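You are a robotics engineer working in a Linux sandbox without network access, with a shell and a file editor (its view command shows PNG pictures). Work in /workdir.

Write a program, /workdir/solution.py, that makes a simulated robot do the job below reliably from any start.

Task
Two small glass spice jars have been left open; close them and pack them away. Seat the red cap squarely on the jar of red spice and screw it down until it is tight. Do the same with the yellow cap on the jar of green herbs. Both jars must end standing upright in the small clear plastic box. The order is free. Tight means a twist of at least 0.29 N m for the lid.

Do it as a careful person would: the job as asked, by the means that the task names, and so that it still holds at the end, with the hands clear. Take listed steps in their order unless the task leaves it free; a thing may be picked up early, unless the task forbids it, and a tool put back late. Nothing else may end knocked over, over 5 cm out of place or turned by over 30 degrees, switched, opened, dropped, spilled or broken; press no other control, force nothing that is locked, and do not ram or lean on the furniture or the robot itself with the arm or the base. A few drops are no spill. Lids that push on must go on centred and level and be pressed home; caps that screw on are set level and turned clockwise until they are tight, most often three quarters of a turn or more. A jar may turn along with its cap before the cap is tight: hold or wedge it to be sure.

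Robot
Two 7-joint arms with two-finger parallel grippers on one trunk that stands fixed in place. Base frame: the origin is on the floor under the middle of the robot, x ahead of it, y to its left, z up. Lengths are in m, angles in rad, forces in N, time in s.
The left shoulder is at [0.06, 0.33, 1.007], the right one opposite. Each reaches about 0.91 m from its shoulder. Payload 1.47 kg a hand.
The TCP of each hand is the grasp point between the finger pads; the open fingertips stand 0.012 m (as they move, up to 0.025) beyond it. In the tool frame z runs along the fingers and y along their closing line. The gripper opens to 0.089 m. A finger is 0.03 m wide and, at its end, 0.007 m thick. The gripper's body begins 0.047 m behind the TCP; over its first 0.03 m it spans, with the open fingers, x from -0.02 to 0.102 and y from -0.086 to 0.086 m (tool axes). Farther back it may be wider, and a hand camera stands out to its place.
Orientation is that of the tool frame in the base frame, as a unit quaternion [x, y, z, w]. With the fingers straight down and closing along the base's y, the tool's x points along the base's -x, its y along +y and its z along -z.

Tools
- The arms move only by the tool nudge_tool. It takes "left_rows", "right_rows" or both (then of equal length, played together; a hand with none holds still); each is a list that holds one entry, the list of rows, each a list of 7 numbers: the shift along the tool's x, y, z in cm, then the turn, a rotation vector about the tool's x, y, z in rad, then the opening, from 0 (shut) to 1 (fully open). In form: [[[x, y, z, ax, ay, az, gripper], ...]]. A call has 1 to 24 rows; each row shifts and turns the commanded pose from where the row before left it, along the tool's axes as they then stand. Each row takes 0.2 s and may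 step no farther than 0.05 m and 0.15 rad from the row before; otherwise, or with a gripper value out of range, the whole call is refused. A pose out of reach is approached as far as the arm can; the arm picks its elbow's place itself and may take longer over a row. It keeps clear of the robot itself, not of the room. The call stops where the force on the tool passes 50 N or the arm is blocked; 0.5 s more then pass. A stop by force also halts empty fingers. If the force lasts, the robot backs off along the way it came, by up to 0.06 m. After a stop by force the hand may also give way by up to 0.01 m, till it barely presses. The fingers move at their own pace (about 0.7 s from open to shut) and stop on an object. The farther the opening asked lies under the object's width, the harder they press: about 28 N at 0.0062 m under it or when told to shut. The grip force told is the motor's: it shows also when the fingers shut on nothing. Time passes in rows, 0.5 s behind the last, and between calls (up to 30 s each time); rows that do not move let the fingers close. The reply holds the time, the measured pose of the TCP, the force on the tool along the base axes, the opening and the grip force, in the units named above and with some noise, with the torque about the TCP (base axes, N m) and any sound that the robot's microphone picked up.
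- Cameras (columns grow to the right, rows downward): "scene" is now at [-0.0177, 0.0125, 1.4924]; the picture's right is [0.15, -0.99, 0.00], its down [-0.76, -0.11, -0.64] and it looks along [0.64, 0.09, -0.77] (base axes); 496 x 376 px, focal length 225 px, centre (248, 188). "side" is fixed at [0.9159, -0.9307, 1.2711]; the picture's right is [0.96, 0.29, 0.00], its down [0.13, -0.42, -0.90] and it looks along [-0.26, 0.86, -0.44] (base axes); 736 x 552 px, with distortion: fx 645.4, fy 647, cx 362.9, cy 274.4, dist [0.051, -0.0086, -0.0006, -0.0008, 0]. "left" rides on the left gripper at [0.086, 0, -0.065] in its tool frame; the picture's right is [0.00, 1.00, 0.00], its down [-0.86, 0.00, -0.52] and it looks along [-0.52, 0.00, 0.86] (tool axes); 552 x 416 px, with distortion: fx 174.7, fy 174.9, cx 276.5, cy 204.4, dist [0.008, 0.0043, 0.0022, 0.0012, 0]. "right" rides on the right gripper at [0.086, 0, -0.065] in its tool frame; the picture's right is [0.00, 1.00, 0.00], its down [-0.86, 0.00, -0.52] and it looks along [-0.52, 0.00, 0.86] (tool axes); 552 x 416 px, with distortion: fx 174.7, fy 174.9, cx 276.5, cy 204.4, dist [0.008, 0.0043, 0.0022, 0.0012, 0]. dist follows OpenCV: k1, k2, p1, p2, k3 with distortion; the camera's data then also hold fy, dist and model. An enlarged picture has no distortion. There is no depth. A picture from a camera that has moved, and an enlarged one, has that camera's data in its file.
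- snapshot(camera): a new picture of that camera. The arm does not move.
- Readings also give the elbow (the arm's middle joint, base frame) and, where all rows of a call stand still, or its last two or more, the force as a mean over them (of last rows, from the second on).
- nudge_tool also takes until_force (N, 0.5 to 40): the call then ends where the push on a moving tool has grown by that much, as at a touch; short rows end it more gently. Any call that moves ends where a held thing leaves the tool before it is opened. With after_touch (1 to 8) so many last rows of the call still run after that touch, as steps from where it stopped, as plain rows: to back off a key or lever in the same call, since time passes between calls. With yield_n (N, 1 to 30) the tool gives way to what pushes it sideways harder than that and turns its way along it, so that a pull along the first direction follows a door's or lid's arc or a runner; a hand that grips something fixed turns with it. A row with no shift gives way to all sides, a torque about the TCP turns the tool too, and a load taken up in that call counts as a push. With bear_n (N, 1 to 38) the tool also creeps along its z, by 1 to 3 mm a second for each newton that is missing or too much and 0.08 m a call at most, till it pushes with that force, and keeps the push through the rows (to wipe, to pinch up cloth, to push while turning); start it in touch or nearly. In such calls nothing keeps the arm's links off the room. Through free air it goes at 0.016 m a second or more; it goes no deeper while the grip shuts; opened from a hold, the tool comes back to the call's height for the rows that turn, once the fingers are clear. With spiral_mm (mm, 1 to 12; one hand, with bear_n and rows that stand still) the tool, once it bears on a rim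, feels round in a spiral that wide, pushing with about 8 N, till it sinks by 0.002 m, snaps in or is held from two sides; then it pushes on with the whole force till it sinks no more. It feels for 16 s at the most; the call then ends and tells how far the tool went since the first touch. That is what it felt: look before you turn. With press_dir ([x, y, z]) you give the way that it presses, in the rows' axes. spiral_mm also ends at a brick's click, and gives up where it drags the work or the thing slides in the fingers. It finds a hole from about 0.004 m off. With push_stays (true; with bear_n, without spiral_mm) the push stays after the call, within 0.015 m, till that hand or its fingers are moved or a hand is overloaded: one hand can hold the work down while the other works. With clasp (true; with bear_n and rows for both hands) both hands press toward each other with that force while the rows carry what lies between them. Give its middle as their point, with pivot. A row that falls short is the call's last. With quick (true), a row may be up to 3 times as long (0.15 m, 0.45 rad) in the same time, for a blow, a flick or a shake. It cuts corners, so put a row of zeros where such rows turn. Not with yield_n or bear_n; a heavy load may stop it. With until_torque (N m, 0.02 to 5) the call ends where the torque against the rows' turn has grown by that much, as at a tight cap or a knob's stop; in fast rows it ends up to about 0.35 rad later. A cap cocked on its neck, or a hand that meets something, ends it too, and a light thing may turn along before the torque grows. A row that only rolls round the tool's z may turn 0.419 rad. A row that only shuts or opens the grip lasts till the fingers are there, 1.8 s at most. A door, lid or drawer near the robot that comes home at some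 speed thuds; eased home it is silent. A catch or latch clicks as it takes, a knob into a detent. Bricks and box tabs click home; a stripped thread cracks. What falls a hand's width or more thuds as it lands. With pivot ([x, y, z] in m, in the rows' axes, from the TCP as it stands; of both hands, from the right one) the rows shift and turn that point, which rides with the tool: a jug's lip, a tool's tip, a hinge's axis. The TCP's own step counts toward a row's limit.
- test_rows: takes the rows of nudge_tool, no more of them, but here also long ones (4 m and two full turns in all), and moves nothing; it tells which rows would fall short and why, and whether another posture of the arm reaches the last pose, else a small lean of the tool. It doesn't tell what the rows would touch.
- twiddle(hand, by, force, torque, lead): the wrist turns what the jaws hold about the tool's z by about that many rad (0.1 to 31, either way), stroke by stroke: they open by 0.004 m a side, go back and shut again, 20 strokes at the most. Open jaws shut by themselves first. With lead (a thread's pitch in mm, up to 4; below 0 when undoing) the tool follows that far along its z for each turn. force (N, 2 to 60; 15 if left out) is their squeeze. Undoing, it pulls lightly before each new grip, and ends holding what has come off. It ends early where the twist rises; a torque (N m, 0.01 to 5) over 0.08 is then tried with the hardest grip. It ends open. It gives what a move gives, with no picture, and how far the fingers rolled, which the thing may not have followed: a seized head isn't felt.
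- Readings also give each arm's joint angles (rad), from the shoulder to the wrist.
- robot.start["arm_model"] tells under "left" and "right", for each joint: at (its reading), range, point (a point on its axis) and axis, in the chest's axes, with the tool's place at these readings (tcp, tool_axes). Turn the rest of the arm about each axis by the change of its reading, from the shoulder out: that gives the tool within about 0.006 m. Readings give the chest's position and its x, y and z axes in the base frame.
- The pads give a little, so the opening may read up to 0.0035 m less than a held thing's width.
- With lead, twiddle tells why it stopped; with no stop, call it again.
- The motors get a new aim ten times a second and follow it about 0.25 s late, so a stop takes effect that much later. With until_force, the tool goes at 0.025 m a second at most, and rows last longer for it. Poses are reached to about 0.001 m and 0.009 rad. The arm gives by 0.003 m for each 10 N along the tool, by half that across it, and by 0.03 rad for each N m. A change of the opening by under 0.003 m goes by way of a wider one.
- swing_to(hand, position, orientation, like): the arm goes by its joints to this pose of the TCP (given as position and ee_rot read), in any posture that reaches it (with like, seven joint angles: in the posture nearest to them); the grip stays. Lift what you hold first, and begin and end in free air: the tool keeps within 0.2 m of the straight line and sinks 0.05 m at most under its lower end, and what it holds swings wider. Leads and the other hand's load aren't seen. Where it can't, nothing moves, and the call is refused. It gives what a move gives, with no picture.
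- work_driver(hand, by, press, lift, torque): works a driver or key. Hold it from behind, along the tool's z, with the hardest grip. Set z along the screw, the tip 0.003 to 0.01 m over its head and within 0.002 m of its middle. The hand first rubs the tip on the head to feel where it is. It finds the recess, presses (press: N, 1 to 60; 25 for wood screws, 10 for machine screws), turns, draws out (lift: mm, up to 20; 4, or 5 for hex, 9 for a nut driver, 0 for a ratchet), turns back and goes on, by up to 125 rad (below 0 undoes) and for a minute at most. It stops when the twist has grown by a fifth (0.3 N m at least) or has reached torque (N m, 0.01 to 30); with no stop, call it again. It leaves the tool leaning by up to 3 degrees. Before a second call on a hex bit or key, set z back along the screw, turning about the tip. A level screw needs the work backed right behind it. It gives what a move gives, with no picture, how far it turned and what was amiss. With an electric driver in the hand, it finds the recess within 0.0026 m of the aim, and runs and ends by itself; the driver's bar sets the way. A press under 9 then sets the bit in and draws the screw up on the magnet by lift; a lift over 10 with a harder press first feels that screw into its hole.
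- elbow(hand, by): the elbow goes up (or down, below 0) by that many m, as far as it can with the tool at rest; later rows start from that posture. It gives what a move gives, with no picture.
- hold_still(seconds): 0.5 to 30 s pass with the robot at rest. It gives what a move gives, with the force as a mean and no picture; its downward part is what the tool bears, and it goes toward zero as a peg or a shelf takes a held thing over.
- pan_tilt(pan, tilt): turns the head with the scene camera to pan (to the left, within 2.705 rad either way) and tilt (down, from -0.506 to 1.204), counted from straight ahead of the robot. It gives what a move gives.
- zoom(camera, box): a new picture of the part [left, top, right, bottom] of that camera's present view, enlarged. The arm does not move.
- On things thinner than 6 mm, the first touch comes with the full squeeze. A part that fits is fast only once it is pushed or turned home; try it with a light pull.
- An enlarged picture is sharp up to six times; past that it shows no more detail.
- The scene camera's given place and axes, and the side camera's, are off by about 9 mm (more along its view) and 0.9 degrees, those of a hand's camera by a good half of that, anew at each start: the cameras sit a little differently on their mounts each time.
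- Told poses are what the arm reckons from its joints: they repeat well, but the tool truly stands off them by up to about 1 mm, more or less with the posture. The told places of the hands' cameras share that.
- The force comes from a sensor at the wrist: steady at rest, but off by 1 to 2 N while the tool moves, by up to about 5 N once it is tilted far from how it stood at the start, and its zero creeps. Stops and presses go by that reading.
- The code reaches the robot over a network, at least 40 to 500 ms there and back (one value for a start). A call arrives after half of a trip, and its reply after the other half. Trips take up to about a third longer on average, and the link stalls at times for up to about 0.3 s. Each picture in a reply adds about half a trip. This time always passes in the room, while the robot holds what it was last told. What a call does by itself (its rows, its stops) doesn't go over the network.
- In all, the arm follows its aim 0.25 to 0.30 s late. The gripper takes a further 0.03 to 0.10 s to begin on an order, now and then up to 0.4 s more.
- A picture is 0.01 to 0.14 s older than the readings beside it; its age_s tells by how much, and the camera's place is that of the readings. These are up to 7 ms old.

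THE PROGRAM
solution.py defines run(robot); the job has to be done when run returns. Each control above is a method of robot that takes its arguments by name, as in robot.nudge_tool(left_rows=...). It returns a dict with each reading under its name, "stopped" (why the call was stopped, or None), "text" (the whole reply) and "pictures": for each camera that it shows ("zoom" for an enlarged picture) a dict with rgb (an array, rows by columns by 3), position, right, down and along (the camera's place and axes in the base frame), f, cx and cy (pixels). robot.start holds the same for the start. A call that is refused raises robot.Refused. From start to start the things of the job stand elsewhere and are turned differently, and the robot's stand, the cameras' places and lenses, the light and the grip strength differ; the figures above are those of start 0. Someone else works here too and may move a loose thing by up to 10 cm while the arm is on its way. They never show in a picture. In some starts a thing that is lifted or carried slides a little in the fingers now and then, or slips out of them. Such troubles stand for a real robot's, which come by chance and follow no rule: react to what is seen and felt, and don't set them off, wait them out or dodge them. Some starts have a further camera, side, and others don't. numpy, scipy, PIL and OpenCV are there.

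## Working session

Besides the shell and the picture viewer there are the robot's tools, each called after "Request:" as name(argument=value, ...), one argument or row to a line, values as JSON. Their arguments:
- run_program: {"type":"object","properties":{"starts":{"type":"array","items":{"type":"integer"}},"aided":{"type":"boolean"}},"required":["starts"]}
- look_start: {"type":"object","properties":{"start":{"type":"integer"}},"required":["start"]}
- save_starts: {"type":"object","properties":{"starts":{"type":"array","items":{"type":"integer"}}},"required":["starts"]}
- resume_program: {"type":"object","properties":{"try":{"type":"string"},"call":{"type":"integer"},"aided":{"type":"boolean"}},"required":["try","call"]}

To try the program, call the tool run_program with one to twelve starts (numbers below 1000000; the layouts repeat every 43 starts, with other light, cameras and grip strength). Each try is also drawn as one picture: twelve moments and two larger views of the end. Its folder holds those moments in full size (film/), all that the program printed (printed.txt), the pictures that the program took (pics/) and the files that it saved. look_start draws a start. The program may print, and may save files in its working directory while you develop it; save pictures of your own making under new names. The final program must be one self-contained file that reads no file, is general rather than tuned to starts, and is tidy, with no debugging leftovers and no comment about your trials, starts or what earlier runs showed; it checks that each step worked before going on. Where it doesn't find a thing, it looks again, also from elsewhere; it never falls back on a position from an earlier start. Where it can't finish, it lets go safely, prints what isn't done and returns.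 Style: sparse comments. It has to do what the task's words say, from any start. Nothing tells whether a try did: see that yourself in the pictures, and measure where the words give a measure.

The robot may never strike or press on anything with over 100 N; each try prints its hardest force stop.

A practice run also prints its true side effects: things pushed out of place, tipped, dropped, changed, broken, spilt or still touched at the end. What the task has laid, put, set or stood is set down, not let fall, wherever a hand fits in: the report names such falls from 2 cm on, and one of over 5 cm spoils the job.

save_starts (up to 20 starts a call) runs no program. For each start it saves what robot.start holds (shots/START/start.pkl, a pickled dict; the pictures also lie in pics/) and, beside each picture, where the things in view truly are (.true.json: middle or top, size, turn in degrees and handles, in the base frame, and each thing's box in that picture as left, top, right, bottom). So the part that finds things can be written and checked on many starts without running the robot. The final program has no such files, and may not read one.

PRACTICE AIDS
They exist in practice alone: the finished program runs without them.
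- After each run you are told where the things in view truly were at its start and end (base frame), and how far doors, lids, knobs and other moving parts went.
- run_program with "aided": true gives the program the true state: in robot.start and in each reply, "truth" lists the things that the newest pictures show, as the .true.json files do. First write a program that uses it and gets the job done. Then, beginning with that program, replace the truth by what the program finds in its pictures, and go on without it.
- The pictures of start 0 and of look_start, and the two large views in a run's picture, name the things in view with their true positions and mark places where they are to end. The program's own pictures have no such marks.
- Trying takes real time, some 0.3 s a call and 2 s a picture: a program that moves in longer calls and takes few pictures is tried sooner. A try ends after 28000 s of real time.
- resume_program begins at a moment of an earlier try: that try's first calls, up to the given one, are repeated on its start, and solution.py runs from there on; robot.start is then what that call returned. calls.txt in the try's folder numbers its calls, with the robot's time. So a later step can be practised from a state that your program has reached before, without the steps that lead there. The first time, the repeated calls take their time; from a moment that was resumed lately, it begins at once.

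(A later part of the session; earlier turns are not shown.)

```bash
cd /workdir && cat mk.sh && wc -l src/*.py && cat src/f_job.py
```

```text
#!/bin/sh
cd /workdir
P="src/a_kin.py src/b_arm.py src/c1_view.py src/c2_find.py src/c3_room.py src/d_plan.py src/e_look.py src/f_job.py"
if [ "$1" = final ]; then cat $P > solution.py; else cat $P src/x_log.py > solution.py; fi
python3 -m py_compile solution.py && wc -l solution.py
  153 src/a_kin.py
  144 src/b_arm.py
  170 src/c1_view.py
  323 src/c2_find.py
  100 src/c3_room.py
  150 src/d_plan.py
  119 src/e_look.py
  531 src/f_job.py
   39 src/x_base.py
   19 src/x_drop.py
   21 src/x_exp.py
   99 src/x_log.py
   24 src/x_move.py
   42 src/x_probe.py
   57 src/x_sv.py
 1991 total


HOLD = 0.175, 0.0474, 0.009
CAP_GRIP, HOVER, SEATED, STROKE = 0.0265, 0.139, 0.088, 0.6
TIGHT, ENOUGH, LEAST_TURN = 0.38, 0.33, 3.5
WIDE, LOOSE = 0.066, 0.053
SKIM, OVER_RIM = 0.016, BOX_H + 0.025
HALF_STEPS = np.arange(24) * np.pi / 12


def way_in(p, R):
    """Three poses that lead to this one."""
    level = np.hypot(*R[:2, 2])
    steps = (0.08 + 0.02 * level, 0.07 + 0.04 * level), (0.055, 0.01 * level), (0, 0)
    return [(p - back * R[:, 2] + up * UP, R) for back, up in steps]


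def gripping(foot, axes, pitch, height, depth):
    """The way in, from behind the thing's x axis, to a grip on it."""
    R = axes @ facing(0, pitch)
    return way_in(foot + height * axes[:, 2] - depth * R[:, 2], R)


def over(place, height, azimuth):
    return place + height * UP, facing(azimuth, DOWN)


def apart_on_table(places, place):
    return np.linalg.norm((places - place)[..., :2], axis=-1)


def best_of(places, likings, count):
    return [(places[i], likings[i]) for i in np.argsort(-likings)[:count]]


class Hands:
    """Takes things, carries them and sets them down."""

    def __init__(self, arms, scout):
        self.arms, self.scout, self.planner = arms, scout, scout.planner

    room = property(lambda self: self.scout.room)

    def take(self, arm, thing, plans, opening):
        """Go in along a plan's first three poses, looking on the way, and grip."""
        p0, R0 = thing.p, thing.R

        def adapted(p, R):
            return thing.p + thing.R @ R0.T @ (p - p0), thing.R @ R0.T @ R

        self.scout.focus = thing.p
        arm.grip(opening)
        plan = self.planner.travel(arm, plans)
        for pose in plan.poses[1:3]:
            self.scout.check([self.scout.view(arm)], thing, p0)
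            arm.move(*adapted(*pose), step=0.012, until_force=8)
        arm.shut_on(thing)
        thing.p = thing.p - arm.R[:, 1] * ((thing.middle - arm.p) @ arm.R[:, 1])
        return plan

    def lift(self, arm, thing, height):
        arm.load, thing.p = Load(thing, arm.here, (thing.p, thing.R)), None
        arm.load.trail = [arm.here]
        self.carry(arm, [(arm.p + height * UP, arm.R)])

    def carry(self, arm, poses):
        """The trail leads back to the last place where the load was just over the table."""
        for p, R in poses:
            try:
                arm.move(p, R, step=0.015)
            finally:
                self.scout.focus = np.append(arm.p[:2], self.room.level)
            if not arm.holds():
                raise Failed(f"the {arm.load.thing.name} slipped out of the {arm.side} hand")
            low = arm.load.bottom(p, R) < self.room.level + SKIM + 0.006
            arm.load.trail = arm.load.trail * int(not low) + [(p, R)]

    def feel_slide(self, arm):
        """Dip a load that skims the table: if it touches early, it has slid in the fingers."""
        gap = arm.load.bottom(*arm.here) - self.room.level
        if gap < SKIM + 0.006 and arm.lower(gap - 0.006):
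            raise Failed(f"the {arm.load.thing.name} has slid in the {arm.side} hand")

    def set_down(self, arm, floor):
        """Lower the load until it rests, at about that height, and let go of it."""
        def gap():
            return arm.load.bottom(*arm.here) - floor

        thing = arm.load.thing
        touched = gap() > 0.02 and arm.towards(arm.p - (gap() - 0.015) * UP, step=0.004, until_force=4)
        if not (touched or arm.lower(gap() + 0.012)) or not arm.holds() or gap() > 0.025:
            raise Failed(f"the {thing.name} did not come to rest where it should")
        arm.load = None
        self.withdraw(arm)

    def withdraw(self, arm):
        if arm.holds():
            arm.grip(arm.width + 0.011)
        for pose in way_in(*arm.here)[1::-1]:
            arm.move(*pose, step=0.012)

    def let_go(self, arm):
        """Take any load back the way it came, set it down, and get the hand clear of the table."""
        if arm.load:
            while arm.load.trail and arm.holds():
                p, R = arm.load.trail.pop()
                if arm.towards(p, R, step=0.012, until_force=3 if p[2] < arm.p[2] - 0.005 else None):
                    break
            else:
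                if arm.holds():
                    arm.lower(0.15)
            arm.load, self.scout.focus = None, np.append(arm.p[:2], self.room.level)
        if arm.holds() or arm.p[2] < self.room.level + 0.14:
            try:
                self.withdraw(arm)
            except Failed:
                arm.towards(arm.p + 0.1 * UP, step=0.01, until_force=10)

    def routes(self, load, start, goal, clear):
        """Ways for the load from one pose to another: low at first, then up to the clear height, over and down."""
        away = (start[0] - goal[0]) * [1, 1, 0]
        far = np.linalg.norm(away)
        vias = [goal[0] + min(near, 0.8 * far) * heading(bearing(away) + swerve)
                for near, swerve in ((0.11, 0), (0.15, 0), (0.2, 0), (0.12, 0.7), (0.12, -0.7), (0.22, 0.7), (0.22, -0.7))]
        for via in [via for via in vias if self.room.inland(via)] + [goal[0] + away]:
            for low in (SKIM, 0.045, OVER_RIM, CLOSED_H + 0.025):
                high = max(low, clear)
                feet = (start[0] + low * UP, start[1]), (via + low * UP, goal[1]), (via + high * UP, goal[1]), (goal[0] + high * UP, goal[1])
                lengths = apart_on_table(start[0], via), apart_on_table(goal[0], via)
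                yield [load.tool(*foot) for foot in feet], -(2 + 6 * lengths[0]) * low - 6 * lengths[1] * high - 0.3 * (sum(lengths) - far)

    def openings(self, thing):
        """How wide to reach for the thing, and how wide to plan with: round a jar that lies in the box, the fingers may brush its walls."""
        if not thing.lying:
            return WIDE, WIDE
        narrow = 2 * thing.radius + 0.01
        return narrow, 0.02 if self.room.floor(thing, thing.middle[None])[0] > self.room.level else narrow

    def goals(self, arm, thing, targets, lay):
        """Poses at the targets, with likings. What lies is easiest to stand up with its top towards the arm."""
        goals = []
        for place, liking in targets:
            yaws = np.linspace(-1.6, 1.6, 13) if lay else HALF_STEPS
            rests = thing.poses(lattice([0], [0], yaws + lay * bearing(arm.shoulder - place), [lay * np.pi / 2]), 0)
            goals += [((place + foot, axes @ turn(roll * UP)), liking - 0.25 * lay * abs(yaw))
                      for yaw, foot, axes in zip(yaws, *rests) for roll in {0, lay * np.pi}]
        goals, likings = zip(*goals)
        return goals, np.array(likings) - max(likings)

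    def ways(self, arm, thing, grip, goals, likings, clear):
        """Plans for this arm and grip, with the thing's pose at the end of each."""
        width = self.openings(thing)[1]
        wide, rising, loose = ((hand_balls(w), (thing,)) for w in (width, min(width, 2 * thing.radius + 0.01), 2 * thing.radius + 0.01))
        ends = by_path(self.planner.plans(arm, [gripping(*goal, *grip) for goal in goals], [loose] * 3, likings))[:6]
        if not ends:
            return []
        starts = [(thing.p, thing.R @ turn(roll * UP)) for roll in HALF_STEPS]
        paths, likes, endings = [], [], []
        for first, *_ in by_path(self.planner.plans(arm, [gripping(*start, *grip) for start in starts], [wide] * 3))[:8]:
            load = Load(thing, first.poses[2], starts[first.index])
            laden = np.vstack([hand_balls(2 * thing.radius), load.balls()]), (thing,)
            askew = abs(first.poses[2][1][2, 1])
            for last, *_ in ends:
                spin = np.linalg.norm(turn_of(first.poses[2][1].T @ last.poses[2][1]))
                for route, liking in self.routes(load, starts[first.index], goals[last.index], clear):
                    paths.append(first.poses + route + last.poses[::-1])
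                    likes.append(liking + likings[last.index] - 0.06 * spin - 0.5 * askew)
                    endings.append(last.index)
        if not paths:
            return []
        plans = self.planner.plans(arm, paths, [wide] * 3 + [rising] + [laden] * 3 + [loose] * 3, likes)
        for plan in plans:
            plan.goal, plan.merit = goals[endings[plan.index]], min(plan.ease, 0.6) + likes[plan.index]
        return plans

    def transfer_plans(self, thing, targets, clear, lay):
        """An arm, and its ways to move a thing to one of the targets, which are places with likings."""
        options = []
        for rank, grip in enumerate(thing.grips(lay) if targets else []):
            for arm in self.arms:
                plans = self.ways(arm, thing, grip, *self.goals(arm, thing, targets, lay), clear)
                options += [(plans[0].merit - 0.01 * rank, arm, plans)] if plans else []
            if options and max(options, key=first_of)[0] > 0.33 - 0.03 * rank:
                break
        if not options:
            raise Blocked(f"there is no way to move the {thing.name}")
        return max(options, key=first_of)[1:]

    def transfer(self, thing, targets, into=None, lay=False):
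        """Stand a thing at one of the targets, on the table or in the box, or lay it there."""
        thing.moves += 1
        arm, plans = self.transfer_plans(thing, targets, OVER_RIM if into else SKIM, lay)
        plan = self.take(arm, thing, plans, self.openings(thing)[0])
        (foot, axes), seen = plan.goal, into and into.p
        self.lift(arm, thing, plan.poses[3][0][2] - plan.poses[2][0][2])
        self.carry(arm, plan.poses[4:5])
        if into:
            self.feel_slide(arm)
        for pose in plan.poses[5:7]:
            self.carry(arm, [pose])
            if into:
                self.scout.check([self.scout.view(arm)], into, seen)
        if into and np.linalg.norm(into.p - seen) > 0.005:
            foot = foot + into.p - seen
        held = arm.load.pose(*arm.here)
        self.carry(arm, [arm.load.tool([*foot[:2], held[0][2]], held[1])])
        self.set_down(arm, self.room.floor(thing, foot[None])[0])
        thing.p, thing.R = foot, turn(bearing(axes[:, 2]) * UP) @ turn([0, np.arccos(np.clip(axes[2, 2], -1, 1)), 0])
        self.scout.check([self.scout.view(arm)], thing, foot)
        self.room.update()


class Capping:
    """One hand holds a jar on the table from the side, the other sets the cap on and screws it down."""

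    def __init__(self, hands):
        self.hands, self.scout, self.planner = hands, hands.scout, hands.planner

    room = property(lambda self: self.scout.room)

    def plans(self, capper, jar, place, azimuth, fetch, other=None):
        """Ways to work over the jar at that place, if need be after fetching the cap."""
        cap = jar.cap
        work = [over(place, HOVER, azimuth)] + [over(place, SEATED + CAP_GRIP, azimuth + a) for a in (0, -STROKE, STROKE, 0)]
        work.append(over(place, 0.19, azimuth))
        loose = [(hand_balls(LOOSE), (jar, cap))] * 6
        if not fetch:
            return self.planner.plans(capper, [work[-1:] + work], loose[:1] + loose, other=other)
        paths, liking = [], []
        for pick, side, height in lattice(COMPASS, [0, -0.8, 0.8, -1.6, 1.6], [CAP_GRIP + SKIM, HOVER, 0.19]):
            beside = place + 0.09 * heading(azimuth + side)
            if not self.room.inland(beside):
                beside = cap.p
            paths.append(way_in(*over(cap.p, CAP_GRIP, pick)) + [
                over(cap.p, height, pick), over(beside, height, azimuth), over(beside, max(height, HOVER), azimuth), *work])
            liking.append(-2 * height - 0.03 * abs(wrap(pick - azimuth)) - np.linalg.norm(beside - cap.p))
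        wide, shut = (hand_balls(WIDE), (cap,)), (hand_balls(2 * CAP_R), (cap,))
        load = Load(cap, over(cap.p, CAP_GRIP, 0), (cap.p, cap.R))
        laden = np.vstack([shut[0], load.balls()]), (cap,)
        return self.planner.plans(capper, paths, [wide] * 3 + [shut, laden, laden] + loose, liking, other)

    def holds(self, jar, targets, fetch):
        """Ways to hold the jar at one of the targets so that the other hand can cap it: ease, holder, plans, place."""
        hands, options = [(hand_balls(OPEN), (jar,) if fetch else (jar, jar.cap))] * 3, []
        for holder in self.hands.arms:
            capper = holder.other
            if fetch and apart_on_table(jar.cap.p, capper.shoulder) > 0.72:
                continue
            choices = [(place, azimuth, liking - ramp(apart_on_table(place, capper.shoulder), 0.665, 0.72))
                       for place, liking in targets if apart_on_table(place, capper.shoulder) < 0.72
                       for azimuth in bearing(place - holder.shoulder) + np.linspace(-2, 2, 21)]
            paths = [gripping(place, turn(azimuth * UP), *HOLD) for place, azimuth, _ in choices]
            for plans in by_path(self.planner.plans(holder, paths, hands, [choice[2] for choice in choices]))[:4]:
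                place, azimuth, liking = choices[plans[0].index]
                cappings = self.plans(capper, jar, place, azimuth, fetch, holder.shape(plans[0].postures[2], hand_balls(2 * JAR_R)))
                if cappings:
                    ease = min(plans[0].ease, cappings[0].ease, 0.6)
                    options.append((ease + 0.5 * liking, ease, holder, plans, place))
                    if ease == 0.6:
                        break
        return [option[1:] for option in sorted(options, key=first_of, reverse=True)]

    def stations(self, jar):
        """Roomy places for the jar, with likings."""
        places, room = self.room.free_places(jar)
        shift = apart_on_table(places, jar.p)
        likings = 0.4 * ramp(room, 0.04, 0.11) - 2 * shift
        return best_of(places[shift > 0.025], likings[shift > 0.025], 120)

    def cap_places(self, jar, holder, plan):
        """Places from which the cap is easy to fetch while the jar is held so."""
        places, room = self.room.free_places(jar.cap)
        centres, radii = holder.shape(plan.postures[2], hand_balls(OPEN))
        gap = (apart_on_table(places[:, None], centres) - radii).min(1)
        likings = (ramp(gap, 0.02, 0.12) + 0.4 * ramp(room, 0.04, 0.1) - apart_on_table(places, jar.cap.p)
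                   - 2 * apart_on_table(places, jar.p) - 2 * ramp(apart_on_table(places, holder.other.shoulder), 0.65, 0.72))
        return best_of(places, likings, 6)

    def next_step(self, jars):
        """The jar to go on with, and the step: to cap it, or first to move its cap or itself to where there is room."""
        def cap_it(jar):
            for ease, holder, plans, _ in self.holds(jar, [(jar.p, 0)], not jar.capped)[:1]:
                yield ease, lambda: self.close(jar, holder, plans)

        def move_cap(jar):
            for ease, holder, plans, _ in [] if jar.capped else self.holds(jar, [(jar.p, 0)], False)[:1]:
                yield ease - 0.17 * (1 + jar.cap.moves), lambda: self.hands.transfer(jar.cap, self.cap_places(jar, holder, plans[0]))

        def move_jar(jar):
            for ease, _, _, place in self.holds(jar, self.stations(jar), False)[:1]:
                yield ease - 0.22 * (1 + jar.moves), lambda: self.hands.transfer(jar, [(place, 0)])

        options = []
        for way, enough in ((cap_it, 0.43), (move_cap, 0.38), (move_jar, 0.38)):
            for jar in jars:
                options += [(merit - 0.1 * jar.setbacks, merit, jar, step) for merit, step in way(jar)]
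                if options and max(options, key=first_of)[0] > enough - 1e-6:
                    return max(options, key=first_of)[2:]
        if not options:
            raise Blocked("there is no room to cap a jar")
        return max(options, key=first_of)[2:]

    def close(self, jar, holder, plans):
        capper, hands = holder.other, self.hands
        hands.take(holder, jar, plans, OPEN)
        azimuth = bearing(holder.R[:, 2])
        mouth = jar.mouth(self.scout.close_up(holder))
        jar.p = mouth - JAR_H * UP
        plans = self.plans(capper, jar, jar.p, azimuth, not jar.capped)
        if jar.capped:
            capper.grip(LOOSE)
            self.planner.travel(capper, plans)
            capper.move(*over(jar.p, SEATED + CAP_GRIP, azimuth), step=0.01, until_force=8)
        else:
            plan = hands.take(capper, jar.cap, plans, WIDE)
            hands.lift(capper, jar.cap, plan.poses[3][0][2] - plan.poses[2][0][2])
            hands.carry(capper, plan.poses[4:7])
            self.seat(capper, jar, mouth)
        self.screw(capper, jar, azimuth)
        capper.grip(WIDE)
        capper.move(*over(jar.p, 0.19, azimuth))
        self.scout.park(capper)
        hands.withdraw(holder)

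    def seat(self, capper, jar, mouth):
        """Line the cap up with the jar's mouth in the holder's view, and feel it on."""
        load = capper.load

        def sunk():
            return mouth[2] - load.pose(*capper.here)[0][2]

        for shift, width in ((0, 5), (0.004, 5), (-0.004, 5), (0, 8)):
            load.refit(capper, [self.scout.close_up(arm) for arm in self.hands.arms])
            aim = mouth + shift * capper.R[:, 0] + 0.005 * UP
            capper.move(*load.tool(aim, load.pose(*capper.here)[1]), step=0.005, until_force=5)
            if not capper.lower(0.026, 2.5):
                raise Failed(f"the {jar.cap.name} did not meet the jar")
            if sunk() < 0.007:
                capper.follow([capper.here] * 2, bear_n=6, spiral_mm=width)
            if not capper.holds():
                raise Failed(f"the {jar.cap.name} slipped out of the {capper.side} hand")
            if sunk() > 0.007:
                foot = capper.p + capper.R @ (load.p * [1, 0, 1])
                jar.p, jar.turned, capper.load = np.append(foot[:2], jar.p[2]), 0.0, None
                return jar.wear_cap(True)
            capper.move(capper.p + (sunk() + 0.01) * UP)
        raise Failed(f"the {jar.cap.name} does not go on")

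    def wind(self, arm, axis, angle, **options):
        """Turn the hand clockwise about the vertical through the axis."""
        p, R = arm.here
        n = int(abs(angle) / 0.1) + 1
        spins = [turn(-angle * k / n * UP) for k in range(1, n + 1)]
        return arm.follow([(axis + spin @ (p - axis), spin @ R) for spin in spins], **options)

    def regrip(self, capper, jar, azimuth):
        """Take the cap anew, which lets a loose one settle level; gives the torque that the empty hand reads."""
        capper.grip(LOOSE)
        capper.move(*over(jar.p, SEATED + CAP_GRIP, azimuth))
        rest = capper.twist()
        capper.shut_on(jar.cap)
        return rest

    def screw(self, capper, jar, azimuth):
        def left_to_turn():
            return wrap(bearing(capper.R[:, 0]) - azimuth) + STROKE

        for _ in range(10):
            rest = self.regrip(capper, jar, azimuth + STROKE)
            before = left_to_turn()
            self.wind(capper, jar.p, before, bear_n=5, until_torque=0.12)
            twist, firm = capper.twist() - rest, 0
            while twist < TIGHT and firm < 6 and left_to_turn() > 0.02:
                self.wind(capper, jar.p, np.clip(0.5 * (TIGHT - twist), 0.025, min(0.1, left_to_turn())))
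                twist = capper.twist() - rest
                firm += twist > ENOUGH
            jar.turned += before - left_to_turn()
            if twist >= TIGHT or firm > 2:
                jar.tight = jar.turned > LEAST_TURN
                if jar.tight:
                    return
                self.unscrew(capper, jar, azimuth)
        raise Failed(f"the {jar.cap.name} does not get tight")

    def unscrew(self, capper, jar, azimuth):
        """A cap that binds too early sits cocked: turn it all the way back."""
        while jar.turned > -0.3:
            self.regrip(capper, jar, azimuth - STROKE)
            self.wind(capper, jar.p, -2 * STROKE)
            jar.turned -= 2 * STROKE
        jar.turned = 0.0


class Job:
    def __init__(self, robot):
        link = Link(robot)
        self.arms = left, right = Arm(link, "left"), Arm(link, "right")
        left.other, right.other = right, left
        self.jars, self.box = [Jar("spice", Cap("red")), Jar("herbs", Cap("yellow"))], Box()
        self.scout = Scout(link, self.arms, [self.box, *(jar.cap for jar in self.jars), *self.jars])
        self.hands = Hands(self.arms, self.scout)
        self.capping = Capping(self.hands)

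    room = property(lambda self: self.scout.room)

    def packed(self, jar):
        return jar.p is not None and self.box.p is not None and jar.upright and self.box.covers(jar.p, -0.015)

    def done(self, jar):
        return jar.tight and jar.stowed and self.packed(jar)

    def needs(self, jar):
        return [self.box, jar] + [jar.cap] * (not jar.capped)

    def park(self):
        for arm in sorted(self.arms, key=lambda arm: -arm.p[2]):
            self.scout.park(arm)

    def slots(self, jar):
        """Free places in the box, with likings: the far end is best filled first."""
        box = self.box
        along = box.R[:, 0] * np.sign(box.R[:, 0] @ (box.p - self.scout.nearest(box.p).shoulder))
        taken = [(other.p - box.p) @ along for other in self.jars if other is not jar and self.packed(other)]
        offsets = [(0.036, 0.0), (0.027, -0.05), (0.018, -0.15), (0.011, -0.3)] + [(-0.036, -0.5)] * (jar.setbacks > 2)
        if taken:
            offsets = [(o, 6 * abs(o - taken[0])) for o in (-0.039, -0.035, -0.027, -0.018, 0.018, 0.027, 0.035, 0.039)
                       if abs(o - taken[0]) > (0.047 if abs(o) < 0.039 else 0.044)]
            offsets = [(o, liking - 0.08 * (abs(o) > 0.036)) for o, liking in offsets]
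        return [(box.p + o * along + BOX_BASE * UP, liking) for o, liking in offsets]

    def set_aside(self, thing, towards, lay=False):
        """Move the thing to a roomy place of the table."""
        places, room = self.room.free_places(thing)
        likings = 0.6 * ramp(room, 0.04, 0.11) - 2 * apart_on_table(places, towards)
        likings -= thing.upright * (apart_on_table(places, thing.p) < 0.07)
        self.hands.transfer(thing, best_of(places, likings, 40)[::4], lay=lay)

    def stand_up(self, thing):
        """What the hand cannot turn upright at once, it first lays on its side nearer by."""
        try:
            self.set_aside(thing, thing.middle)
        except Blocked:
            shoulder = self.scout.nearest(thing.middle).shoulder
            self.set_aside(thing, shoulder + 0.4 * heading(bearing(thing.middle - shoulder)), True)

    def pack(self, jar):
        box = self.box
        self.scout.check(self.scout.look_at(self.scout.nearest(box.p), box.p, 0, 1.1, 0.3), box, box.p)
        self.room.update()
        self.park()
        try:
            self.hands.transfer(jar, self.slots(jar), box)
            jar.stowed = True
        except Blocked:
            jar.setbacks += 1
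            self.set_aside(jar, (jar.p + box.p) / 2)

    def next_step(self, jars):
        for jar in jars:
            for thing in self.needs(jar):
                if not thing.upright:
                    return jar, lambda: self.stand_up(thing)
        for jar in jars:
            if jar.tight:
                return jar, lambda: self.pack(jar)
        return self.capping.next_step(jars)

    def review(self):
        """Look from two sides whether the packed jars still stand in the box."""
        box, arm = self.box, self.scout.nearest(self.box.p)
        views = self.scout.look_at(arm, box.p, 0.5, 1.1, 0.3) + self.scout.look_at(arm, box.p, -0.5, 1.1, 0.3)
        for thing in [box] + [jar for jar in self.jars if self.packed(jar)]:
            self.scout.check(views, thing, thing.p)

    def free_hands(self):
        for arm in sorted(self.arms, key=lambda arm: -arm.p[2]):
            self.hands.let_go(arm)
        self.park()

    def missing(self):
        return [thing for jar in self.jars for thing in self.needs(jar) if thing.p is None]

    def advance(self):
        """Do the next step; tell whether there was one left."""
        self.park()
        jars = [jar for jar in self.jars if not self.done(jar) and jar.setbacks < 8
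                and all(thing.p is not None for thing in self.needs(jar))]
        if jars:
            jar, step = self.next_step(jars)
            jar.setbacks += 1
            step()
            jar.setbacks -= 1
        elif self.missing():
            raise Failed(f"the {self.missing()[0].name} is nowhere to be seen")
        else:
            self.review()
        return bool(jars)

    def work(self):
        self.scout.survey()
        troubles, unsure = 0, bool(self.missing())
        for _ in range(60):
            try:
                if unsure:
                    self.free_hands()
                    self.scout.seek(self.missing())
                    unsure = False
                if not self.advance():
                    return
            except Failed as why:
                troubles, unsure = troubles + 1, True
                if troubles > 14:
                    raise
                print(f"Looking again: {why}.")

    def report(self):
        for jar in self.jars:
            if not jar.tight:
                print(f"Not done: the {jar.cap.name} is not tight on the {jar.name}.")
            if not self.packed(jar):
                print(f"Not done: the {jar.name} does not stand in the box.")


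def run(robot):
    job = Job(robot)
    for stage in (job.work, job.free_hands):
        try:
            stage()
        except Failed as why:
            print(f"Stopping: {why}.")
    job.report()
```

```bash
cd /workdir && cat src/a_kin.py src/b_arm.py src/c1_view.py
```

```text
import cv2
import numpy as np
from scipy import ndimage, optimize, spatial
from scipy.spatial.transform import Rotation

UP = np.array([0.0, 0.0, 1.0])
DOWN = np.pi / 2
COMPASS = np.arange(12) * np.pi / 6
OPEN = 0.089
CAMERA = np.array([0.086, 0.0, -0.065])
GAZE = np.array([-0.24, 0.0, 0.97])

USUAL_TABLE = 0.76
JAR_R, JAR_H, MOUTH_R, CLOSED_H = 0.0215, 0.100, 0.0152, 0.104
CAP_R, CAP_H = 0.0195, 0.018
BOX_RIM, BOX_FLOOR, BOX_H, BOX_BASE = np.array([0.081, 0.045]), np.array([0.065, 0.029]), 0.061, 0.004


def first_of(option):
    return option[0]


def unit(v):
    return v / np.linalg.norm(v, axis=-1, keepdims=True)


def turn(vector):
    return Rotation.from_rotvec(vector).as_matrix()


def turn_of(matrix):
    return Rotation.from_matrix(matrix).as_rotvec()


def heading(angle):
    return np.array([np.cos(angle), np.sin(angle), 0.0])


def bearing(v):
    return np.arctan2(v[1], v[0])


def wrap(angle):
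    return (angle + np.pi) % (2 * np.pi) - np.pi


def facing(azimuth, pitch):
    """Tool axes with the fingers pointing along azimuth, pitched down, closing level."""
    z = np.cos(pitch) * heading(azimuth) - np.sin(pitch) * UP
    y = heading(azimuth - np.pi / 2)
    return np.column_stack([np.cross(y, z), y, z])


def line(a, b, n, radius):
    return [[*p, radius] for p in np.linspace(a, b, n)]


def fingertip(width):
    """How far the fingertips stand beyond the TCP."""
    return 0.025 - 0.013 * (width / OPEN) ** 3


def hand_balls(width):
    """Balls (x, y, z, radius) that cover the hand, in the tool frame."""
    w, tip = width / 2, fingertip(width)
    balls = line([0.045, 0, -0.108], [0.075, 0, -0.084], 3, 0.008) + [[0.088, 0, -0.070, 0.019]]
    balls += line([0, 0, -0.16], [0, 0, -0.25], 4, 0.044)
    balls += line([-0.041, 0, -0.098], [-0.041, 0, -0.114], 2, 0.019)
    balls += line([0, -0.033, -0.066], [0, 0.033, -0.066], 5, 0.023)
    balls += line([0, -0.026, -0.095], [0, 0.026, -0.095], 3, 0.031)
    balls += line([0, -0.014, -0.125], [0, 0.014, -0.125], 2, 0.038)
    for s in (-1, 1):
        balls += line([0, s * (w + 0.014), tip - 0.045], [0, s * (0.047 + 0.68 * w), tip - 0.078], 3, 0.012)
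        for x in (-0.011, 0, 0.011):
            balls += line([x, s * (w + 0.004), tip - 0.004], [x, s * (w + 0.008), tip - 0.036], 5, 0.005)
    return np.array(balls)


class Chain:
    """Kinematics of one arm; every method takes a stack of postures."""

    def __init__(self, start, side):
        model = start["arm_model"][side]
        axes, origin = np.array(start["chest axes"]).T, np.array(start["chest position"])
        self.zero = np.array(model["at"])
        self.low, self.high = np.array(model["range"]).T
        self.points = np.array(model["point"]) @ axes.T + origin
        self.axes = unit(np.array(model["axis"]) @ axes.T)
        self.tcp = axes @ model["tcp"] + origin
        self.tool = Rotation.from_matrix(axes @ np.array(model["tool_axes"]).T).as_matrix()
        self.shoulder = self.points[0]
        self.skew = np.array([np.cross(np.eye(3), a) for a in self.axes])
        p, a = self.points, self.axes
        crook = p[4] + a[4] * ((p[3] - p[4]) @ a[4]) * 0.75
        top = p[6] + a[6] * ((p[5] - p[6]) @ a[6])
        self.links = [
            (0, line(p[0] - 0.25 * UP, p[0], 5, 0.07) + line(p[1] - 0.06 * a[1], p[1] + 0.06 * a[1], 2, 0.065)),
            (2, line(0.7 * p[0] + 0.3 * p[2], p[2], 4, 0.06) + line(p[3] - 0.06 * a[3], p[3] + 0.06 * a[3], 3, 0.055)),
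            (4, line(p[3], crook, 3, 0.06)[1:] + line(crook, p[4], 5, 0.055)[1:]
             + line(p[5] - 0.05 * a[5], p[5] + 0.05 * a[5], 2, 0.045)),
            (5, line(p[5], top, 3, 0.045)[1:] + [[*(p[5] + p[6]) / 2, 0.04]]),
        ]

    def frames(self, q):
        d = np.atleast_2d(q) - self.zero
        R, t, out = np.broadcast_to(np.eye(3), (len(d), 3, 3)), np.zeros((len(d), 3)), []
        for j, K in enumerate(self.skew):
            step = np.eye(3) + np.sin(d[:, j, None, None]) * K + (1 - np.cos(d[:, j, None, None])) * (K @ K)
            at = R @ self.points[j] + t
            R = R @ step
            t = at - R @ self.points[j]
            out.append((R, t))
        return out

    def pose(self, q):
        R, t = self.frames(q)[-1]
        return R @ self.tcp + t, R @ self.tool

    def solve(self, q, p, R, rounds=12):
        """Nearest postures that reach the poses, and whether they do."""
        q = np.array(np.atleast_2d(q), float)
        for k in range(rounds + 1):
            frames = self.frames(q)
            tcp = frames[-1][0] @ self.tcp + frames[-1][1]
            error = np.hstack([p - tcp, 0.3 * turn_of(R @ (frames[-1][0] @ self.tool).swapaxes(1, 2))])
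            size = np.linalg.norm(error, axis=1)
            if k == rounds or size.max() < 2e-4:
                break
            J = np.empty((len(q), 6, 7))
            for j, (F, t) in enumerate(frames):
                axis = F @ self.axes[j]
                J[:, :3, j] = np.cross(axis, tcp - F @ self.points[j] - t)
                J[:, 3:, j] = 0.3 * axis
            damping = (1e-5 + 0.05 * size ** 2)[:, None, None] * np.eye(6)
            dq = (J.swapaxes(1, 2) @ np.linalg.solve(J @ J.swapaxes(1, 2) + damping, error[..., None]))[..., 0]
            dq *= np.minimum(1, 0.6 / (np.abs(dq).max(1, keepdims=True) + 1e-9))
            q = np.clip(q + dq, self.low, self.high)
        return q, size < 1e-3

    def slack(self, q):
        return np.minimum(q - self.low, self.high - q).min(-1)

    def stretch(self, q):
        R, t = self.frames(q)[4]
        return np.linalg.norm(R @ self.points[5] + t - self.shoulder, axis=1)

    def balls(self, q, hand):
        """Centres and radii of the balls that cover the arm, followed by those of the hand."""
        frames = self.frames(q)
        hand = np.column_stack([hand[:, :3] @ self.tool.T + self.tcp, hand[:, 3]])
        parts = [(j, np.array(b)) for j, b in self.links] + [(6, hand)]
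        centres = [b[:, :3] @ frames[j][0].swapaxes(1, 2) + frames[j][1][:, None] for j, b in parts]
        return np.concatenate(centres, 1), np.concatenate([b[:, 3] for _, b in parts])


class Failed(Exception):
    """A step did not work out."""


class Blocked(Failed):
    """There is no way to do a step; nothing was moved."""


class Link:
    """Calls the robot and keeps its newest readings."""

    def __init__(self, robot):
        self.robot, self.last = robot, dict(robot.start)

    def call(self, name, **arguments):
        try:
            reply = getattr(self.robot, name)(**arguments)
        except self.robot.Refused as why:
            raise Failed(f"{name} was refused: {why}")
        self.last.update(reply)
        return reply


class Load:
    """A thing in a hand, with its pose in the tool frame."""

    def __init__(self, thing, tool, pose):
        (p, R), (q, Q) = tool, pose
        self.thing, self.p, self.R, self.trail = thing, (q - p) @ R, R.T @ Q, []

    def pose(self, p, R):
        return p + R @ self.p, R @ self.R

    def tool(self, foot, axes):
        """The tool's pose that brings the thing to this one."""
        R = axes @ self.R.T
        return foot - R @ self.p, R

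    def refit(self, arm, views):
        """Follow the thing if it has slid in the fingers."""
        p, R = arm.here

        def poses(X):
            return p + X @ R.T, np.tile(R @ self.R, (len(X), 1, 1))

        x = settle(self.thing.parts, views, poses, self.p, [0.008, 0.003, 0.008], glare=0.7)
        if likeness(self.thing.parts, views, *poses(x[None])) < 0.6 * self.thing.least:
            raise Failed(f"the {self.thing.name} does not sit in the {arm.side} hand as it was taken")
        self.p = np.where(np.abs(x - self.p) > [0.004, 0, 0.002], x, self.p)

    def bottom(self, p, R):
        balls = self.balls()
        return (p[2] + balls[:, :3] @ R[2] - balls[:, 3]).min()

    def balls(self):
        balls = self.thing.balls()
        return np.column_stack([balls[:, :3] @ self.R.T + self.p, balls[:, 3]])


class Arm(Chain):
    def __init__(self, link, side):
        super().__init__(link.robot.start, side)
        self.link, self.side = link, side
        self.opening = self.width
        self.mount, self.cast = np.zeros(6), None
        self.load = self.other = None

    def reading(self, name):
        return np.array(self.link.last[f"{self.side}_{name}"], float)

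    p = property(lambda self: self.reading("position"))
    R = property(lambda self: Rotation.from_quat(self.reading("ee_rot")).as_matrix())
    q = property(lambda self: self.reading("joint angles"))
    width = property(lambda self: float(self.reading("gripper_width")))
    here = property(lambda self: (self.p, self.R))

    def hand(self):
        return np.vstack([hand_balls(self.width)] + ([self.load.balls()] if self.load else []))

    def shape(self, q=None, hand=None):
        centres, radii = self.balls(self.q if q is None else q, self.hand() if hand is None else hand)
        return centres[0], radii

    def follow(self, poses, **options):
        """Run one row for each pose; tell why they were stopped, if so."""
        rows = [[*(100 * (q - p) @ R).tolist(), *turn_of(R.T @ Q).tolist(), min(self.opening / OPEN, 1.0)]
                for (p, R), (q, Q) in zip([self.here] + poses, poses)]
        options = {name: value for name, value in options.items() if value is not None}
        size = int(np.ceil(len(rows) / np.ceil(len(rows) / 24)))
        for k in range(0, len(rows), size):
            stopped = self.link.call("nudge_tool", **{f"{self.side}_rows": [rows[k:k + size]]}, **options)["stopped"]
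            if stopped:
                return stopped
        return None

    def towards(self, p, R=None, step=0.02, **options):
        start, axes = self.here
        angle = np.zeros(3) if R is None else turn_of(axes.T @ R)
        n = int(max(np.linalg.norm(p - start) / step, np.linalg.norm(angle) / 0.12)) + 1
        return self.follow([(start + t * (p - start), axes @ turn(t * angle)) for t in np.arange(1, n + 1) / n], **options)

    def move(self, p, R=None, step=0.02, **options):
        for tolerance in (0.003, 0.006):
            stopped = self.towards(p, R, step, **options)
            if stopped:
                break
            if np.linalg.norm(self.p - p) < tolerance:
                return
        raise Failed(f"the {self.side} hand did not get there: {stopped or 'out of reach'}")

    def lower(self, depth, force=3.0):
        """Go down until something is touched; tell whether it was."""
        return bool(self.towards(self.p - depth * UP, step=0.002, until_force=force))

    def grip(self, opening):
        self.opening = opening
        self.follow([self.here])

    def holds(self):
        return self.opening == 0 and self.width > 0.008

    def shut_on(self, thing):
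        self.grip(0.0)
        if not 0.034 < self.width < 0.046:
            raise Failed(f"the grip on the {thing.name} reads {self.width:.3f} m")

    def swing(self, q):
        """Go to the posture by the joints; tell whether the arm got there."""
        p, R = self.pose(q)
        try:
            reply = self.link.call("swing_to", hand=self.side, position=p[0].tolist(),
                                   orientation=Rotation.from_matrix(R[0]).as_quat().tolist(), like=q.tolist())
        except Failed:
            return False
        if reply["stopped"]:
            raise Failed(f"the {self.side} arm was stopped: {reply['stopped']}")
        return np.abs(self.q - q).max() < 0.3

    def twist(self):
        """The clockwise torque that the hand exerts about the vertical, at rest."""
        self.link.call("hold_still", seconds=0.5)
        return self.reading("ft_torque")[2]


def ramp(x, zero, one):
    return np.clip((x - zero) / (one - zero), 0, 1)


def hue(a, b):
    """From 0 (red) to 1 (yellow); glare leaves it as it is."""
    return (1 - np.exp(-b)) / np.maximum(np.exp(a) - np.exp(-b), 0.05)


# Colours by log(R/G), log(G/B) and log brightness against the table's.
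WOOD = np.array([0.63, 0.30])
COLOURS = {
    "red": lambda a, b, v: ramp(hue(a, b), 0.155, 0.095) * ramp(a + 0.4 * v, 0.25, 0.45) * ramp(v, -1.5, -1.0),
    "glass": lambda a, b, v: ramp(np.hypot(a, b), 0.75, 0.2),
    "yellow": lambda a, b, v: ramp(b - a, 0.0, 0.25) * ramp(a + 0.3 * v, 0.05, 0.17) * ramp(v, -0.7, -0.4),
    "spice": lambda a, b, v: ramp(a + 0.15 * v, 0.68, 0.82) * ramp(b, 0.12, 0.22) * ramp(v, -1.0, -0.6),
    "herbs": lambda a, b, v: ramp(b - a, 0.12, 0.32) * ramp(a + 0.3 * v, 0.22, 0.1),
    "haze": lambda a, b, v: ramp(a, 0.48, 0.33) * ramp(b, 0.25, 0.15) * ramp(v, -0.9, -0.6) * ramp(v, 0.85, 0.65),
    "label": lambda a, b, v: ramp(a, 0.42, 0.28) * ramp(b, 0.35, 0.22) * ramp(v, -0.8, -0.4),
    "table": lambda a, b, v: ramp(a, 0.33, 0.43) * ramp(a - b, 0.65, 0.52) * ramp(b, 0.08, 0.15) * ramp(v, -1.4, -1.0),
}


class View:
    """One picture with its camera, and the robot's own balls at that moment."""

    def __init__(self, picture, side=None, mount=np.zeros(6), cast=None, own=()):
        self.rgb, self.side = picture["rgb"].astype(np.float32), side
        self.told = np.array(picture["position"]), np.column_stack([picture[k] for k in ("right", "down", "along")])
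        self.f = np.array([picture["f"], picture.get("fy", picture["f"])])
        self.centre = np.array([picture["cx"], picture["cy"]]) - 0.5
        self.dist = np.array(picture.get("dist", np.zeros(5)), float)
        self.size = np.array(self.rgb.shape[1::-1])
        self.remount(mount)
        self.open = self.unhidden(own)
        light = np.log(cv2.GaussianBlur(self.rgb, (0, 0), max(0.7, self.f[0] / 500)) + 4)
        self.tint = np.dstack([light[..., 0] - light[..., 1], light[..., 1] - light[..., 2], light[..., 0]])
        wood = self.woody()
        self.wood = np.median(self.tint[wood], 0) if wood.mean() > 0.03 else np.float32([*WOOD, 4.8])
        self.cast, self.maps = self.wood[:2] - WOOD if cast is None else cast, {}

    def placed(self, mount):
        return self.told[0] + self.told[1] @ mount[:3], self.told[1] @ turn(mount[3:])

    def remount(self, mount):
        self.eye, self.axes = self.placed(mount)

    def project(self, points):
        local = (points - self.eye) @ self.axes
        depth = np.maximum(local[..., 2], 1e-3)
        x, y = np.clip(local[..., 0] / depth, -3, 3), np.clip(local[..., 1] / depth, -3, 3)
        k1, k2, p1, p2, k3 = self.dist
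        r = x * x + y * y
        radial = 1 + r * (k1 + r * (k2 + r * k3))
        u = x * radial + 2 * p1 * x * y + p2 * (r + 2 * x * x)
        v = y * radial + 2 * p2 * x * y + p1 * (r + 2 * y * y)
        return np.where(local[..., 2:] > 1e-3, np.stack([u, v], -1) * self.f + self.centre, -100)

    def rays(self, pixels):
        flat = cv2.undistortPoints(((pixels - self.centre) / self.f).reshape(-1, 1, 2), np.eye(3), self.dist)[:, 0]
        return unit(np.column_stack([flat, np.ones(len(flat))])) @ self.axes.T

    def unhidden(self, own):
        columns, rows = self.size // 4
        pixels = (np.stack(np.meshgrid(np.arange(columns), np.arange(rows)), -1) + 0.5) * self.size / [columns, rows]
        rays, free = self.rays(pixels), np.ones(rows * columns, bool)
        for centres, radii in own:
            offsets = centres - self.eye
            far = np.linalg.norm(offsets, axis=1)
            ahead = (far > radii + 0.012) & (offsets @ self.axes[:, 2] > 0)
            sine = np.minimum((radii[ahead] + 0.004) / far[ahead], 1)
            free &= (rays @ unit(offsets[ahead]).T < np.sqrt(1 - sine ** 2)).all(1)
        return cv2.resize(free.reshape(rows, columns).astype(np.float32), tuple(self.size))

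    def read(self, image, pixels):
        flat = pixels.reshape(-1, 2).astype(np.float32)
        padded = np.resize(flat, (len(flat) // 1000 + 1, 1000, 2))
        values = cv2.remap(image, padded, None, cv2.INTER_LINEAR)
        return values.reshape(-1, *image.shape[2:])[:len(flat)].reshape(*pixels.shape[:-1], *image.shape[2:])

    def at(self, image, points):
        return self.read(image, self.project(points))

    def woody(self):
        red, warm, light = self.tint.transpose(2, 0, 1)
        return (red > 0.38) & (red < 0.95) & (warm > 0.2 * red) & (warm < 0.55) & (light > 3.7) & (self.open > 0.5)

    def colour(self, *names):
        """How well each pixel fits one of the named colours, with the camera's cast taken out."""
        if names not in self.maps:
            tint = (self.tint - np.float32([*self.cast, self.wood[2]])).transpose(2, 0, 1)
            self.maps[names] = np.max([COLOURS[name](*tint) for name in names], 0).astype(np.float32)
        return self.maps[names]


def plane(xs, ys, z):
    return np.stack(np.meshgrid(xs, ys, [z], indexing="ij"), -1)[:, :, 0]


def grain(view, grid):
    """The table's grain as this view shows it on the grid, and where it is shown well."""
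    pixels = view.project(grid)
    light = view.read(np.log(view.rgb.sum(2) + 12), pixels)
    offsets = view.eye - grid
    clear = (view.read(view.woody().astype(np.float32), pixels) > 0.9) & (np.linalg.norm(offsets, axis=2) < 0.6)
    weight = ndimage.binary_erosion(clear, iterations=2).astype(np.float32)
    fine, coarse = (cv2.GaussianBlur(light * weight, (0, 0), s) / (cv2.GaussianBlur(weight, (0, 0), s) + 1e-4) for s in (1, 5))
    return (fine - coarse) * weight, weight


def grain_matches(views, grid, reach):
    """Rays of the same table spots in pairs of views."""
    half, found = 18, []
    edge = half + reach
    grains = [grain(view, grid) for view in views]
    cover = np.array([cv2.blur(weight, (2 * half + 1,) * 2) for _, weight in grains])
    for i in range(edge, grid.shape[0] - edge, half):
        for j in range(edge, grid.shape[1] - edge, half):
            seeing = np.flatnonzero(cover[:, i, j] > 0.85)
            for a, b in ((a, b) for a in seeing for b in seeing if a < b):
                patch = grains[a][0][i - half:i + half + 1, j - half:j + half + 1]
                fit = cv2.matchTemplate(grains[b][0][i - edge:i + edge + 1, j - edge:j + edge + 1], patch, cv2.TM_CCOEFF_NORMED)
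                u, v = np.unravel_index(fit.argmax(), fit.shape)
                if fit[u, v] < 0.6 or not (0 < u < 2 * reach and 0 < v < 2 * reach):
                    continue
                slope = np.gradient(fit[u - 1:u + 2, v - 1:v + 2].astype(float))
                cross = (slope[0][1, 2] - slope[0][1, 0]) / 2
                bend = -np.array([[2 * (slope[0][2, 1] - slope[0][1, 1]), cross], [cross, 2 * (slope[1][1, 2] - slope[1][1, 1])]])
                if np.linalg.eigvalsh(bend)[0] < 1e-3:
                    continue
                shift = np.array([u, v]) - reach + np.linalg.solve(bend, [slope[0][1, 1], slope[1][1, 1]])
                there = grid[i, j] + [*shift * (grid[1, 0, 0] - grid[0, 0, 0]), 0]
                found.append((a, b, (grid[i, j] - views[a].eye) @ views[a].axes, (there - views[b].eye) @ views[b].axes,
                              np.linalg.cholesky(bend / 0.1).T))
    return [np.array(column) for column in zip(*found)]


def calibrate(views, level):
    """How each hand camera sits on its mount, and the table's height, from the grain seen in several views."""
    sides = ("left", "right")
    middle = np.mean([view.eye for view in views], 0)
    span = np.arange(-0.6, 0.6, 0.002)
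    x = np.append(np.zeros(12), level)
    spread = np.array(([0.004] * 3 + [0.007] * 3) * 2 + [0.03])
    start = x.copy()

    def mounts(x):
        return {side: x[6 * k:6 * k + 6] for k, side in enumerate(sides)}

    def misfit(x):
        eyes, axes = map(np.array, zip(*(view.placed(mounts(x)[view.side]) for view in views)))
        spots = []
        for index, local in ((a, rays_a), (b, rays_b)):
            rays = np.einsum("nij,nj->ni", axes[index], local)
            spots.append(eyes[index] + rays * ((x[12] - eyes[index, 2]) / rays[:, 2])[:, None])
        shrink = (middle[2] - level) / (middle[2] - x[12])
        error = np.einsum("nij,nj->ni", weights, (spots[0] - spots[1])[:, :2]) * shrink
        return np.concatenate([error.ravel() / 0.0006, (x - start) / spread])

    for reach, scale in ((14, 3.0), (6, 1.0), (3, 1.0)):
        matches = grain_matches(views, plane(middle[0] + span, middle[1] + span, x[12]), reach)
        if not matches or len(matches[0]) < 60:
            raise Failed("too little of the table is in view to calibrate the cameras")
        a, b, rays_a, rays_b, weights = matches
        x = optimize.least_squares(misfit, x, x_scale=spread, loss="cauchy", f_scale=scale).x
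        for view in views:
            view.remount(mounts(x)[view.side])
    return mounts(x), x[12]
```

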